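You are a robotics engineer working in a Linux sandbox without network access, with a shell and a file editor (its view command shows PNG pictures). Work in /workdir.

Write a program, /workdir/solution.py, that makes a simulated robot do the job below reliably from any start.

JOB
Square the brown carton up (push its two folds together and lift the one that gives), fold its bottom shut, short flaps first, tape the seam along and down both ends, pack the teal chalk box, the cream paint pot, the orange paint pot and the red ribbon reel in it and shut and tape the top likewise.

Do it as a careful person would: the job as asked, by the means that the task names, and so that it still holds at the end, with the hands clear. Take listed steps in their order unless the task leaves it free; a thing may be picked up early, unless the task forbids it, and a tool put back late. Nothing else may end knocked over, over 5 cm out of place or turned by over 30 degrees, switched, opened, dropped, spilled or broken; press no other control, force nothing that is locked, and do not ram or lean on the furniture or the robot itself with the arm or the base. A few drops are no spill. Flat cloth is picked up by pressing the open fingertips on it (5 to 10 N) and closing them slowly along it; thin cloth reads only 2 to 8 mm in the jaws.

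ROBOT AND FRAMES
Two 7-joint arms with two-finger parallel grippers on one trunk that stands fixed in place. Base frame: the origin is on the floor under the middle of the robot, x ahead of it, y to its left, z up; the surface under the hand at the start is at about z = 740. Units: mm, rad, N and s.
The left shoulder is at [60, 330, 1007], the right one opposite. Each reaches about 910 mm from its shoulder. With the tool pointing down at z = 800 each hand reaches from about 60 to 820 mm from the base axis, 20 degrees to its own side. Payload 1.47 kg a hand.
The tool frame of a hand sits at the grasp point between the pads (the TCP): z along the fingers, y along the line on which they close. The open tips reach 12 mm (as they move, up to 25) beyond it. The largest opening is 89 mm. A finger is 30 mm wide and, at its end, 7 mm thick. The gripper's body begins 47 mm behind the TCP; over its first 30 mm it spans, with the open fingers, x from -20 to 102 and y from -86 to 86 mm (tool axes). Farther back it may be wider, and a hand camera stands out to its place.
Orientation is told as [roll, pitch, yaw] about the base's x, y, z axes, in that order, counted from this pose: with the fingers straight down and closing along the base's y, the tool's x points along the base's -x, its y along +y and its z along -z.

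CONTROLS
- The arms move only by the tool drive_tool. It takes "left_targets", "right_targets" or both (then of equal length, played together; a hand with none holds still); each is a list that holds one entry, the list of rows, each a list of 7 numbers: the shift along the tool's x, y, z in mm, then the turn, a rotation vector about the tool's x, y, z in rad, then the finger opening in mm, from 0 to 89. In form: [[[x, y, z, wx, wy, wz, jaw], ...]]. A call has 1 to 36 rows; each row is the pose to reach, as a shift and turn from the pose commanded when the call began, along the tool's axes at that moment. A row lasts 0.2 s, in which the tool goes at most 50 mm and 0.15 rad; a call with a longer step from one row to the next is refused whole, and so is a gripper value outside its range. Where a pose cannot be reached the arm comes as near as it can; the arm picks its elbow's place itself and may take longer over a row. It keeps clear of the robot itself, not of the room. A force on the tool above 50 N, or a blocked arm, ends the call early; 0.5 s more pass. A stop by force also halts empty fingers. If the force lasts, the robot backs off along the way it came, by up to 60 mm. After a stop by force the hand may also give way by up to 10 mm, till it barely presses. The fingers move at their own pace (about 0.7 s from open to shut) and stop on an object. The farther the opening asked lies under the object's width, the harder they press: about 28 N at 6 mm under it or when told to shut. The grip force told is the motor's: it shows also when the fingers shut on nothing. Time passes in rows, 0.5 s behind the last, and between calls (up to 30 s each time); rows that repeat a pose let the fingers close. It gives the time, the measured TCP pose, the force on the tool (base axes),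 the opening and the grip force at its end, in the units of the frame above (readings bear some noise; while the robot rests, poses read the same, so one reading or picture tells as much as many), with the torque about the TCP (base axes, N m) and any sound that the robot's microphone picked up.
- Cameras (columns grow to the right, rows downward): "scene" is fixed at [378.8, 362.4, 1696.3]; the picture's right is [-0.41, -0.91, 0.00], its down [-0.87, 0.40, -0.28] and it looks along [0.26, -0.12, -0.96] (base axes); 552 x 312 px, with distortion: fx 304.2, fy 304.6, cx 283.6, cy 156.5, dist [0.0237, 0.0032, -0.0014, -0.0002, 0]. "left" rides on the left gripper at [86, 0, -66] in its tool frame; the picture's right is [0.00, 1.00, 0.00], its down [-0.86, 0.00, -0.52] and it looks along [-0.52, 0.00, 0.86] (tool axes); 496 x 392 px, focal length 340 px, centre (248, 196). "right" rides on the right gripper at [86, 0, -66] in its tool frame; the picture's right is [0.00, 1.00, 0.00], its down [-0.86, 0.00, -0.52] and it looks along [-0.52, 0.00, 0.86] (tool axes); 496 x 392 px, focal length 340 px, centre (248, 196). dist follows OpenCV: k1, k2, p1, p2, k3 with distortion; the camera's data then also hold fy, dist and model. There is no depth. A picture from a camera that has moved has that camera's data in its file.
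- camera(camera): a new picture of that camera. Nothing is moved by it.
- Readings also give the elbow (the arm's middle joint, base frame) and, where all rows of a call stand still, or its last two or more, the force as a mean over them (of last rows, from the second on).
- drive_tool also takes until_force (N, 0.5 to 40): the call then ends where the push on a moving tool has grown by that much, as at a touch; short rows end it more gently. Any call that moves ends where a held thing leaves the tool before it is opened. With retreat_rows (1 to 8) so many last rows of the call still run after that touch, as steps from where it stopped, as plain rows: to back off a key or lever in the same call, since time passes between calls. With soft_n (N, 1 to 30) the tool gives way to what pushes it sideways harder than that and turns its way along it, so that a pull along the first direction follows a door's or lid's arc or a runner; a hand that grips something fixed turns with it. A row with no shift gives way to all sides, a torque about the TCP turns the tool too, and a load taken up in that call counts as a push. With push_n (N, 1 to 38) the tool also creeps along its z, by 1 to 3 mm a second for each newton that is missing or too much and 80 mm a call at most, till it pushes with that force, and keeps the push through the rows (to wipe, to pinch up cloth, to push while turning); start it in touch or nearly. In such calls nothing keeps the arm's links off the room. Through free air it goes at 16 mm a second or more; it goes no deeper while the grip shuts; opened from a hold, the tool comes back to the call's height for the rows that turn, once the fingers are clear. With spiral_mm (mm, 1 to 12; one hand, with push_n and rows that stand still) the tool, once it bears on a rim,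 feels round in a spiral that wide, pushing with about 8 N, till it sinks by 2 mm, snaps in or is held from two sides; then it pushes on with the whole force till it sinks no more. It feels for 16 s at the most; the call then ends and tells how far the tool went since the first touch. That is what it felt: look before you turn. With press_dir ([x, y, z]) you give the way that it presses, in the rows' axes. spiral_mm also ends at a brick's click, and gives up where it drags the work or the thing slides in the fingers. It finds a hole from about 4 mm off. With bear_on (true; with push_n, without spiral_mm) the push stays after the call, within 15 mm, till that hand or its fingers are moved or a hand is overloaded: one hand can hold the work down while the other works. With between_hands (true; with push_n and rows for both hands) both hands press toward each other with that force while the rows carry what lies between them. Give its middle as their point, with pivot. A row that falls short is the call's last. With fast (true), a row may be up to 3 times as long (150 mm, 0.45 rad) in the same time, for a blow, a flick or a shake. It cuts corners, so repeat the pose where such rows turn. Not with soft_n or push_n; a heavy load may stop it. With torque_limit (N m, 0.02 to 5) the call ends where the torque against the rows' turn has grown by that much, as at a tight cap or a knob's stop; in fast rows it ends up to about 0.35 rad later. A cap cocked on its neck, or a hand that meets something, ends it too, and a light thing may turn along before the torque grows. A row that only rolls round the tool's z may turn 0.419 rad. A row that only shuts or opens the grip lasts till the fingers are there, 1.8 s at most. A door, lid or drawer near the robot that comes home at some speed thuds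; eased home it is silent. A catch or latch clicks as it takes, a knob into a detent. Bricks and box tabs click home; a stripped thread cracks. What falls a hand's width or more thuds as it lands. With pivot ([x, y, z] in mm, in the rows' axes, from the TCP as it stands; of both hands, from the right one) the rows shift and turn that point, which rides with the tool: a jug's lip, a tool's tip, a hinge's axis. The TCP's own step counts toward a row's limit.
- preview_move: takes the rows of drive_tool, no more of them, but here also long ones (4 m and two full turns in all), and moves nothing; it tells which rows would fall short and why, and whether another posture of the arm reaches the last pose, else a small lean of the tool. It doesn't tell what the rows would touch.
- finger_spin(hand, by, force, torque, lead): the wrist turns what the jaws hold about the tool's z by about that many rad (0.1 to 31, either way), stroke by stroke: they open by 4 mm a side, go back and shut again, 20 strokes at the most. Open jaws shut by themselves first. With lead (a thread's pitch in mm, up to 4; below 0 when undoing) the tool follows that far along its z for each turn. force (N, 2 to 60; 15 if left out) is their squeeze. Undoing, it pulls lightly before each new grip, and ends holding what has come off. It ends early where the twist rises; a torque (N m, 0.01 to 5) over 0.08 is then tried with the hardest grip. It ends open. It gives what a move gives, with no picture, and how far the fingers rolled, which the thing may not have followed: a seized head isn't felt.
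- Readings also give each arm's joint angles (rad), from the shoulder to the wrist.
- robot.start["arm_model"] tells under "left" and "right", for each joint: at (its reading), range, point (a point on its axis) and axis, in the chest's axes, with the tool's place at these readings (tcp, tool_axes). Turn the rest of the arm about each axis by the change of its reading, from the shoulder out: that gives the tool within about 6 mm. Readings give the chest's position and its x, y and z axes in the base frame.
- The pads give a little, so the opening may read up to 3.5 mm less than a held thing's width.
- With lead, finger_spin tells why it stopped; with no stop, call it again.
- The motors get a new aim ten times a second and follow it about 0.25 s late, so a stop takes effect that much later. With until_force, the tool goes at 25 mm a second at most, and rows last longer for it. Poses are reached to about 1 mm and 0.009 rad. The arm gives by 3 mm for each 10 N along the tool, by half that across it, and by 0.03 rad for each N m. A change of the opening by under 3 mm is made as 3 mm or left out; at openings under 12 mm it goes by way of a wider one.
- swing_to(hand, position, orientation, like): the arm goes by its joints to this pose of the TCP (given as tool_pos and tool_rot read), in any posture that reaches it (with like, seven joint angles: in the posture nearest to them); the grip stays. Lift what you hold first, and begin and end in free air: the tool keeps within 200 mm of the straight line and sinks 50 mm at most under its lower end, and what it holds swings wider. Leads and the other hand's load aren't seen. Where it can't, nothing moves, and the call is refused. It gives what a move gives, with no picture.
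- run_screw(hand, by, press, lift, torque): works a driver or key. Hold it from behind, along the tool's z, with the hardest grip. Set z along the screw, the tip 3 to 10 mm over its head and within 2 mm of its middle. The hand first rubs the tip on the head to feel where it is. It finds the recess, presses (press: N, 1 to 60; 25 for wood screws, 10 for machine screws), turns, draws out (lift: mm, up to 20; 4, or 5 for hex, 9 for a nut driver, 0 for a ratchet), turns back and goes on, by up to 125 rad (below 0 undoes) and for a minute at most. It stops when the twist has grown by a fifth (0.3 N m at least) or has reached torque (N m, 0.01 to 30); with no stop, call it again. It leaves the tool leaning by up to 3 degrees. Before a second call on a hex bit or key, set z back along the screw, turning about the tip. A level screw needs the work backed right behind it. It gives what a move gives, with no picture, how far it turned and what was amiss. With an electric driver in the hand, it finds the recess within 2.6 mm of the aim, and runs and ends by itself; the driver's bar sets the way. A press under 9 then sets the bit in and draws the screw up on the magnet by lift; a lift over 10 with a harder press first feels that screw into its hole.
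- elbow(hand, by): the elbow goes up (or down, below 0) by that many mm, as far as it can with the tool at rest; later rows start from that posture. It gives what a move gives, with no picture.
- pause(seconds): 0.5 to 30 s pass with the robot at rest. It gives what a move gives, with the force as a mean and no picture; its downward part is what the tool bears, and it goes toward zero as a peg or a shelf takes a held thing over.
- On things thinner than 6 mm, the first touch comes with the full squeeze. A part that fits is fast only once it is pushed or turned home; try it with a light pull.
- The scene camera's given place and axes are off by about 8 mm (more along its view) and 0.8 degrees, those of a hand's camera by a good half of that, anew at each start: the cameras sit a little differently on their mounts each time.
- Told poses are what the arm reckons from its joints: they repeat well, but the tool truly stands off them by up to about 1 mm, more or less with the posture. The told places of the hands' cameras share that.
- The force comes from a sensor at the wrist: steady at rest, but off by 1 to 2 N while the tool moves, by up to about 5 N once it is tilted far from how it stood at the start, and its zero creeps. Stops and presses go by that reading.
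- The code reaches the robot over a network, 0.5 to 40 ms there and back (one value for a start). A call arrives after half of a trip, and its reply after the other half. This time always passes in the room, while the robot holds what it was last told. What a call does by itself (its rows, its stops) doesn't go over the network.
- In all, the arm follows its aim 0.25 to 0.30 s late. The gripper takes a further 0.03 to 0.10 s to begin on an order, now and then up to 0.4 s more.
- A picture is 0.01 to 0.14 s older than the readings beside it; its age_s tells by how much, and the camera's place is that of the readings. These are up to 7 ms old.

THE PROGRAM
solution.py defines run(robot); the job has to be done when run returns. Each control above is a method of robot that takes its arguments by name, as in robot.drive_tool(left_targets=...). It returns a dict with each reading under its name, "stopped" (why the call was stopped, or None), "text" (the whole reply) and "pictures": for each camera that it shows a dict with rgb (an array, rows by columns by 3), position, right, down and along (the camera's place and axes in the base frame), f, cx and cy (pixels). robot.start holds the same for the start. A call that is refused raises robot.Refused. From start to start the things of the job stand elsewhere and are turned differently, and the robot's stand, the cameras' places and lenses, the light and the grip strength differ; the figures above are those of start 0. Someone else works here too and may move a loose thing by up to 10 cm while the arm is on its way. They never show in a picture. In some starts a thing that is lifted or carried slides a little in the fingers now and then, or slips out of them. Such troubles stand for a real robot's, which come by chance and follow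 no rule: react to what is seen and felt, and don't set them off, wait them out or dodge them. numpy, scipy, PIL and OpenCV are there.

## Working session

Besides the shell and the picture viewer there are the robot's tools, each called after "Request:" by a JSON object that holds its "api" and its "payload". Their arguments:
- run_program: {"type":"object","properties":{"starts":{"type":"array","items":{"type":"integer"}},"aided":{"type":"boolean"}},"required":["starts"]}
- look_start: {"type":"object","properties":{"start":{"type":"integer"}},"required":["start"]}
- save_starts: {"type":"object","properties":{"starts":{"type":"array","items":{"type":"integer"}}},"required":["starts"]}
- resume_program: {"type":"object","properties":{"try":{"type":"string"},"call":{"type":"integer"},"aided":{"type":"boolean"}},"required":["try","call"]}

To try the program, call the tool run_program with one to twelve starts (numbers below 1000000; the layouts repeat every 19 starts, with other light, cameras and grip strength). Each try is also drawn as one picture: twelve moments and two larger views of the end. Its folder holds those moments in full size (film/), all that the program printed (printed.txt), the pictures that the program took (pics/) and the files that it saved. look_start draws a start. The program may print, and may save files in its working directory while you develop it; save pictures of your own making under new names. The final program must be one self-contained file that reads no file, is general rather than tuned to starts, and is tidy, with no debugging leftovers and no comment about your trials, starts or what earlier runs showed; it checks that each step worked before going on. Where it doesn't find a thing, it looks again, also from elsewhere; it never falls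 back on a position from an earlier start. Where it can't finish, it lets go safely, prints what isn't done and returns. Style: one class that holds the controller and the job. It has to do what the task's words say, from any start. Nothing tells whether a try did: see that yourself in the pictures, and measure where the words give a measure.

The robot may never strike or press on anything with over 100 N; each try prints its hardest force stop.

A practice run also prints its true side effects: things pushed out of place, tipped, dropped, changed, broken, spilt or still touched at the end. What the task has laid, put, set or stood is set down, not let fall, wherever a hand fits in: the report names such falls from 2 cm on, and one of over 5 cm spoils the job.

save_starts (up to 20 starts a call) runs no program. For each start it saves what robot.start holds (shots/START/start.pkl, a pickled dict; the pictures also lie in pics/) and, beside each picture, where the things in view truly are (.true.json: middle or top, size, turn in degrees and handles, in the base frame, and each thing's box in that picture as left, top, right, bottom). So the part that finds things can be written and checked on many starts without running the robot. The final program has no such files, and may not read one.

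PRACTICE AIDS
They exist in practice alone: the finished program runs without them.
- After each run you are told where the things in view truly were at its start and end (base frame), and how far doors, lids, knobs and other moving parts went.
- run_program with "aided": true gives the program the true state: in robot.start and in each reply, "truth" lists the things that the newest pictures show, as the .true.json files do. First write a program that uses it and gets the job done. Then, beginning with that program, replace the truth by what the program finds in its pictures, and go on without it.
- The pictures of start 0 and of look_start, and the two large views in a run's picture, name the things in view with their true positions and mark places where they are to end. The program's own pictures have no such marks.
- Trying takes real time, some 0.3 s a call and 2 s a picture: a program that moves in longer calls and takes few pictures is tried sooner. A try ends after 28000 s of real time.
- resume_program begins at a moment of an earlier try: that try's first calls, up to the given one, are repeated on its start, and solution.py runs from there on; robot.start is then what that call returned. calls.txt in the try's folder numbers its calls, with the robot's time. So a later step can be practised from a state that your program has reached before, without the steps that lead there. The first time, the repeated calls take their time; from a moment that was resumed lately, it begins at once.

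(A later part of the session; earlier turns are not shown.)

```bash
cd /workdir; python3 dev/an.py
```

```text
== 069_start1 [1.0,1.0,1.0] [1.0,1.0,1.0] belied<=0.07 share>=0.61
 #5 SWING left [-1 -1 4 18 0 14 18] [ 2 -1 0 18 0 14 18] [ 0 -1 2 18 0 14 18]
#25 survey [492.2 -5.5 -94.6 2. ] 236.0 474.0 (695.0, -6.0, 6) err 1
#72 place_for_carton [440. 90. -14.]
 #133 SWING right [ 24 -14 -9 23 -12 14 -27] [ 26 -17 -8 23 -14 17 -27] [ 24 -13 -10 23 -11 13 -28]
 #134 SWING right [ 24 -13 -10 23 -11 13 -28] [ 29 -19 -7 23 -15 20 -26] [ 23 -13 -10 23 -11 13 -28]
#194 lay_tape ....r r ..r r .rr r r r ........r .r r ..s q1=0.5
 #314 SWING right [ 24 -16 -11 24 -14 15 -27] [ 27 -20 -9 24 -16 18 -27] [ 24 -16 -11 24 -14 14 -27]
 #318 SWING right [ 17 1 -12 16 1 14 19] [14 0 -8 17 1 14 19] [ 16 0 -10 16 1 14 19]
 #319 SWING right [ 16 0 -10 16 1 14 19] [10 0 -5 17 1 14 19] [12 0 -7 16 1 14 19]
 #320 SWING right [12 0 -7 16 1 14 19] [ 7 0 -2 17 1 14 19] [12 0 -7 16 1 14 19]
 #324 SWING right [12 0 -7 16 1 14 19] [ 9 0 -3 17 1 14 19] [12 0 -7 16 1 14 19]
 #325 SWING right [12 0 -7 16 1 14 19] [ 6 0 0 17 1 14 19] [12 0 -7 16 1 14 19]
 #326 SWING right [12 0 -7 16 1 14 19] [ 3 0 3 17 1 14 19] [ 7 0 -2 16 1 14 19]
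 #327 SWING right [ 7 0 -2 16 1 14 19] [ 0 0 6 17 1 14 20] [ 7 0 -2 17 1 14 19]
 #339 STOP take_gun<tape stopped in row 9 (right hand): the held thing left the tool; the commanded pose is now the
#339 take_gun RAISED Slipped('the tape gun slipped out of the hand') 0.01 0.02 C[421 15 790] y166 bT=41 fT=43 rT=86
#347 find gun [ 456.4 -312. -7.9] gun[-1 -1 0]
 #361 STOP hold_flaps<tape stopped in row 1 (left hand): the held thing left the tool; the commanded pose is now the 
#397 lay_tape ...r .sr r ..r r .rr rr r r .......r .r rsr ...s q1=0.6
 #399 SWING left [ 3 0 0 22 4 9 -2] [ 0 0 3 22 4 9 -2] [ 3 0 0 22 4 10 -2]
 #401 WALL 17 park<withdraw_gun [ 2 -7 1 22 0 16 2] [ 330 250 1100]
== 069_start10 [1.0,1.0,1.0] belied<=0.11 share>=0.69
#24 survey [471. 52.3 -96.9 2. ] 337.0 522.0 (718.0, -18.0, 0) err 2
#56 place_for_carton [477. 60. -14.]
 #117 SWING right [ 24 -15 -9 23 -12 15 -28] [ 26 -18 -8 23 -14 18 -28] [ 23 -14 -9 23 -12 14 -29]
 #118 SWING right [ 23 -14 -9 23 -12 14 -29] [ 29 -20 -6 23 -16 21 -28] [ 23 -14 -10 23 -11 14 -29]
#179 lay_tape ....r r ..r r .rr rr r r .........r ...r r ..s q1=0.7
#184 measure_seat [-66.7 -17. 10.3] 43.0 1.00 true 41.1 [-65.4 -16.6 12.8] [ 7 -5 -4 22 6 
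 #247 STOP put_in<pack stopped in row 12 (left hand): the held thing left the tool; the commanded pose is now the
 #247 put_in<pack S l[394 176 990] F[ 0.9 -0.4 0.2] w0 r[ 495 -141 1113] F[ 0.3 0.7 -0.7] w89 thud C[459 -15 790] y166
#247 put_in RAISED Slipped('the cream paint pot slipped out of the hand') 0.60 0.06 C[459 -15 790] y166
#256 find cream paint pot [394.7 249.9 0.9] cre[ 4 -1 0]
 #263 STOP put_in<pack stopped in row 7 (left hand): the held thing left the tool; the commanded pose is now the 
 #263 put_in<pack S l[394 250 967] F[ 0.9 -0.8 0. ] w0 r[ 496 -141 1112] F[ 0.4 0.9 -0.8] w89 thud C[459 -15 790] y166
#263 put_in RAISED Slipped('the cream paint pot slipped out of the hand') 0.79 0.06 C[459 -15 790] y166
#272 find cream paint pot [375.7 283.6 0.2] cre[ 1 -1 0]
#294 put_in RAISED Unfinished('something is in the way') 0.67 0.01 C[458 -15 790] y166
#297 let_go RAISED Unfinished('something is in the way') 0.67 0.01 C[458 -15 790] y166
#299 let_go RAISED Unfinished('something is in the way') 0.67 0.01 C[458 -15 790] y166
#301 let_go RAISED Unfinished('something is in the way') 0.67 0.01 C[458 -15 790] y166
PRINTED Stopped: something is in the way. Not done: packing, shutting the top, taping the top.
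== 069_start11 belied<=0.05 share>=0.62
#40 find cream paint pot [718.9 310.2 -3. ] cre[-1 -3 0]
#40 survey [634.4 74.8 -89.9 2. ] 434.0 522.0 (875.0, 72.0, 0) err 3
#92 place_for_carton [544. 75. -10.]
 #152 SWING right [ 24 -15 -10 21 -12 15 -31] [ 26 -17 -9 20 -14 17 -30] [ 24 -15 -10 21 -12 15 -31]
 #182 SHORT lay_tape<tape right row 12 (row 12: joint 1 at its end (1 is at the shoulder); short by 7.0 mm and 0.0 rad)
#182 lay_tape RAISED Unfinished("the tape gun didn't get along") 1.00 0.01 C[534 -2 864] y-9
 #183 SHORT withdraw_gun<tape right row 2 (row 2: joint 1 at its end (1 is at the shoulder); short by 6.0 mm and 0.0 rad)
#260 lay_tape .....r ...r r .rr rr r r .........r .r r ..s q1=3.1
 #268 STOP put_gun_back<tape stopped in row 9 (right hand): the held thing left the tool; the commanded pose is now the
 #268 put_gun_back S l[ 330 251 1100] F[-0.6 0.5 -0.4] w89 r[ 579 -140 1122] F[-1.1 -2.1 0.4] w0 thud C[533 -1 864] y-9
#268 put_gun_back RAISED Slipped('the tape gun slipped out of the hand') 1.00 0.01 C[533 -1 864] y-9
#288 find RAISED Unfinished("the gun wasn't found") 0.29 0.01 C[533 -1 864] y-9
#309 find RAISED Unfinished("the gun wasn't found") 0.29 0.01 C[533 -1 864] y-9
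#329 find RAISED Unfinished("the gun wasn't found") 0.29 0.01 C[533 -1 864] y-9
PRINTED Stopped: the gun wasn't found. Not done: taping the bottom, turning it over, packing, shutting the top, taping the top.
== 069_start22 [1.0,1.0,1.0] [1.0,1.0,1.0] belied<=0.08 share>=0.59
#25 survey [ 506.3 62.1 -165.8 2. ] 286.0 480.0 (733.0, 30.0, 0) err 2
#73 place_for_carton [485. 60. -14.]
 #136 SWING right [ 24 -15 -9 22 -12 15 -29] [ 26 -18 -8 22 -15 19 -28] [ 24 -15 -10 22 -12 15 -29]
 #137 SWING right [ 24 -15 -10 22 -12 15 -29] [ 29 -20 -6 22 -16 21 -28] [ 23 -14 -10 23 -12 14 -29]
#194 lay_tape .....r r ..r r .rr rr r r .......r .r r ..s q1=2.8
 #201 STOP put_gun_back<tape stopped in row 27 (right hand): the held thing left the tool; the commanded pose is now th
#201 put_gun_back RAISED Slipped('the tape gun slipped out of the hand') 1.00 0.00 C[468 -15 864] y-11
#209 find gun [ 497.7 -288.8 11.4] gun[ 1 1 -1]
#213 find gun [ 497.4 -289.1 11.3] gun[ 0 1 -1]
#264 lay_tape .....r ..r r r .rr rr r r ........r .r r ..s q1=0.7
#323 find teal chalk box [594.5 330.7 62.1] tea[1 1 0]
 #395 SWING right [ 23 -15 -11 24 -13 13 -29] [ 25 -19 -10 24 -15 17 -28] [ 22 -15 -11 24 -13 13 -29]
 #396 SWING right [ 22 -15 -11 24 -13 13 -29] [ 26 -20 -9 24 -16 18 -28] [ 22 -14 -11 24 -13 12 -29]
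#459 lay_tape ...r .sr r ..r r .rr rr r r ........r ..r rsr ...s q1=0.6
== 069_start26 [1.0,1.0,1.0] [1.0,1.0,1.0] belied<=0.11 share>=0.55
#31 survey [627.2 56.2 -65.6 2. ] 435.0 530.0 (894.0, 110.0, 0) err 2
#122 place_for_carton [545. 75. -10.]
 #209 SHORT lay_tape<tape right row 11 (row 11: joint 1 at its end (1 is at the shoulder); short by 4.0 mm and 0.0 rad)
#209 lay_tape RAISED Unfinished("the tape gun didn't get along") 1.00 0.00
 #210 SHORT withdraw_gun<tape right row 2 (row 2: joint 1 at its end (1 is at the shoulder); short by 7.0 mm and 0.0 rad)
 #211 STOP withdraw_gun<tape stopped in row 3 (left hand): the held thing left the tool; the commanded pose is now the 
 #238 SWING right [ 29 -9 -23 10 -6 17 3] [ 30 -8 -26 10 -3 17 2] [ 29 -9 -23 10 -6 17 3]
 #252 SHORT lay_tape<tape right row 12 (row 12: joint 1 at its end (1 is at the shoulder); short by 8.0 mm and 0.0 rad)
#252 lay_tape RAISED Unfinished("the tape gun didn't get along") 1.00 0.02 C[533 -5 864] y-9
 #253 SHORT withdraw_gun<tape right row 2 (row 2: joint 1 at its end (1 is at the shoulder); short by 6.0 mm and 0.0 rad)
 #296 SHORT lay_tape<tape right row 12 (row 12: joint 1 at its end (1 is at the shoulder); short by 6.0 mm and 0.0 rad)
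#296 lay_tape RAISED Unfinished("the tape gun didn't get along") 1.00 0.02 C[532 -4 864] y-10
 #297 SHORT withdraw_gun<tape right row 2 (row 2: joint 1 at its end (1 is at the shoulder); short by 6.0 mm and 0.0 rad)
 #305 SWING right [ 29 -9 -22 9 -6 18 3] [ 30 -9 -25 9 -4 18 2] [ 29 -9 -23 9 -6 18 3]
 #327 SWING right [ 29 -9 -23 9 -6 17 3] [ 30 -8 -26 10 -3 17 2] [ 29 -9 -23 9 -6 17 3]
 #329 SWING right [ 29 -9 -23 9 -6 19 3] [ 30 -8 -26 9 -3 18 2] [ 29 -9 -23 9 -6 19 3]
 #343 SHORT lay_tape<tape right row 12 (row 12: joint 1 at its end (1 is at the shoulder); short by 4.0 mm and 0.0 rad)
#373 lay_tape ........r r ..r r .rr rr r r ........r .r r ..s q1=3.1
#470 find red ribbon reel [707.3 484.5 -1.9] red[0 1 0]
#479 find red ribbon reel [684.3 419.4 0.2] red[1 1 0]
#516 fc upright_carton [543.4 77.2 -10.8 89.6 88.7 42.9] [0.55, 0.41, 0.55, 0.41] C[531 0 790] y169 bT=40 fT=43 lT=86 rT=86
 #526 SWING right [ 28 -10 -22 10 -6 17 3] [ 30 -9 -25 10 -4 17 2] [ 28 -10 -22 10 -6 17 3]
#572 lay_tape ..r .srr ...r r .rr rr r r ........r ..r rsr ...s q1=3.0
#595 fc RAISED Unfinished("the carton isn't as it should be") 0.32 0.00 C[534 -1 790] y169
#655 lay_tape ..r ..srr ....r .rr rr r r ........r ..r rsr ...s q1=1.0
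== 069_start4 [1.0,1.0,1.0] [0.86,0.0,0.0] belied<=0.08 share>=0.58
 #9 SWING left [ 0 -1 2 18 0 14 18] [ 5 -1 -2 18 0 14 18] [ 3 -1 0 18 0 14 18]
#28 survey [ 451.2 -17.3 -127.1 2. ] 287.0 476.0 (758.0, 56.0, -8) err 2
#75 place_for_carton [500. 45. -14.]
 #138 SWING right [ 22 -14 -10 22 -11 14 -30] [ 25 -17 -9 22 -13 17 -29] [ 22 -13 -10 23 -11 13 -30]
 #139 SWING right [ 22 -13 -10 23 -11 13 -30] [ 27 -19 -7 22 -15 19 -28] [ 22 -13 -10 23 -10 13 -30]
#202 lay_tape .....r r ..r r .rr rr r r ........r ..r r ...s q1=0.6
 #281 WALL 19 pick<pack [ 0 3 0 22 -1 10 -2] [440 369 788]
 #282 WALL 19 pick<pack [ 0 3 0 22 -1 10 -2] [440 369 789]
 #283 WALL 19 pick<pack [ 0 3 0 22 -1 10 -2] [440 369 789]
#286 find orange paint pot [379.7 402.7 -11.1] ora[1 2 0]
 #331 SWING right [ 23 -16 -11 24 -14 14 -29] [ 25 -19 -9 24 -16 18 -29] [ 22 -16 -11 24 -13 14 -29]
 #380 SHORT lay_tape<tape right row 20 (row 20: joint 1, 2 at its end (1 is at the shoulder); short by 5.0 mm and 0.0 rad)
#380 lay_tape RAISED Unfinished("the tape gun didn't get along") 1.00 0.02 C[482 -30 790] y166
 #385 withdraw_gun l[ 330 250 1100] F[-0.4 -0.6 -0.4] w89 r[ 496 -124 1096] F[-1.2 -0.3 -3.5] w22 snap C[482 -30 790] y166
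#452 lay_tape ...r .sr ...r r .rr rr r r .........r ...sr r ..r r .rr rr r r ........r .r 
 #459 SHORT put_gun_back<tape right row 20 (row 20: joint 5, 6 at its end (1 is at the shoulder); short by 7.0 mm and 0.052 rad)
 #460 SHORT put_gun_back<tape right row 3 (row 3: joint 5, 6 at its end (1 is at the shoulder); short by 6.0 mm and 0.035 rad)
 #467 SHORT fc<tape right row 17 (row 17: joint 1, 6, 7 at its end (1 is at the shoulder); short by 6.0 mm and 0.157 rad)
 #471 SHORT fc<tape right row 2 (row 2: joint 1, 6, 7 at its end (1 is at the shoulder); short by 5.0 mm and 0.087 rad)
 #474 SHORT tape_shows<tape right row 2 (row 2: joint 1, 6, 7 at its end (1 is at the shoulder); short by 11.0 mm and 0.07 rad)
 #476 SHORT tape_shows<tape right row 2 (row 2: joint 1, 6, 7 at its end (1 is at the shoulder); short by 10.0 mm and 0.07 rad)
#478 tape RAISED Unfinished("the tape doesn't run along the seam and down both ends") 0.49 0.01 C[485 -31 790] y166
 #479 SHORT fc<fc_afresh right row 2 (row 2: joint 1, 7 at its end (1 is at the shoulder); short by 5.0 mm and 0.087 rad)
 #481 SHORT fc<fc_afresh right row 2 (row 2: joint 1, 7 at its end (1 is at the shoulder); short by 5.0 mm and 0.087 rad)
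 #486 SHORT take_gun<tape right row 6 (row 6: joint 1, 5, 7 at its end (1 is at the shoulder); short by 23.0 mm and 0.105 rad)
PRINTED Stopped: the tape gun couldn't be picked up. Not done: taping the top.
== 069_start5 [1.0,1.0,1.0] [1.0,1.0,1.0] belied<=0.08 share>=0.58
 #8 SWING left [-3 -1 6 18 1 14 18] [ 0 -1 2 18 0 14 18] [-1 -1 4 18 0 14 18]
 #11 SWING left [-2 -1 4 18 0 14 18] [ 2 -1 1 18 0 14 18] [ 0 -1 2 18 0 14 18]
#29 survey [520.7 104.5 -85.6 2. ] 389.0 574.0 (836.0, 4.0, 12) err 4
#60 place_for_carton [514. 45. -14.]
 #120 SWING right [ 23 -14 -10 22 -11 14 -30] [ 25 -17 -9 22 -14 17 -29] [ 22 -13 -10 22 -11 13 -30]
 #121 SWING right [ 22 -13 -10 22 -11 13 -30] [ 27 -19 -7 22 -15 19 -29] [ 22 -13 -10 22 -11 13 -30]
#184 lay_tape .....r r ..r r .rr rr r r ........r ..r r ...s q1=0.8
#242 put_in RAISED Unfinished('something is in the way') 0.90 0.08 C[495 -30 790] y166
 #243 STOP let_go<attempt stopped in row 14 (left hand): the held thing left the tool; the commanded pose is now the
 #243 let_go<attem S l[560 216 990] F[ 0.8 0.4 -0.3] w0 r[ 533 -156 1113] F[0.6 0.8 0.2] w89 thud C[495 -30 790] y166
#243 let_go RAISED Slipped('the teal chalk box slipped out of the hand') 0.90 0.08 C[495 -30 790] y166
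#255 find teal chalk box [555.6 187. 103.8] tea[ 2 -1 0]
#265 find teal chalk box [473.2 235.3 92.6] tea[ 3 -1 0]
 #337 SWING right [ 23 -17 -11 23 -14 15 -30] [ 25 -20 -9 23 -16 18 -29] [ 23 -16 -11 23 -14 14 -30]
#399 lay_tape ...r .srr ...r r .rr rr r r .........r .r rsr ..s q1=0.6
== 069_start9 [1.0,1.0,1.0] [1.0,1.0,1.0] belied<=0.07 share>=0.59
 #6 SWING left [-2 -1 4 18 0 14 18] [ 1 -1 1 18 0 14 18] [ 0 -1 3 18 0 14 18]
#25 survey [538.3 54.1 -73.3 2. ] 336.0 528.0 (759.0, 48.0, 8) err 1
#72 place_for_carton [491. 45. -14.]
 #134 SWING right [ 24 -16 -9 23 -13 16 -29] [ 26 -18 -7 22 -15 19 -28] [ 23 -15 -9 23 -12 15 -29]
#196 lay_tape .....r r ..r r .rr rr r r ........r ..r r ...s q1=0.7
 #318 SWING right [ 22 -16 -11 24 -13 14 -29] [ 24 -19 -10 24 -15 17 -29] [ 22 -15 -11 24 -13 13 -29]
 #343 STOP hold_flaps<tape stopped in row 1 (left hand): the held thing left the tool; the commanded pose is now the 
#379 lay_tape ...r .sr r ..r r .rr rr r r ........r .r rsr ..s q1=0.8
```

```bash
cd /workdir; ls; wc -l src/*.py
```

```text
__pycache__
dev
keep
pics
runs
shots
solution.py
src
src_v1
start0
sv
  118 src/a_head.py
  119 src/a_shapes.py
  372 src/b_motion.py
  162 src/c_eyes.py
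   38 src/c_room.py
  207 src/d_find.py
  285 src/e_square.py
   74 src/f_flaps.py
  165 src/g_tape.py
  140 src/h_pack.py
 1680 total
```

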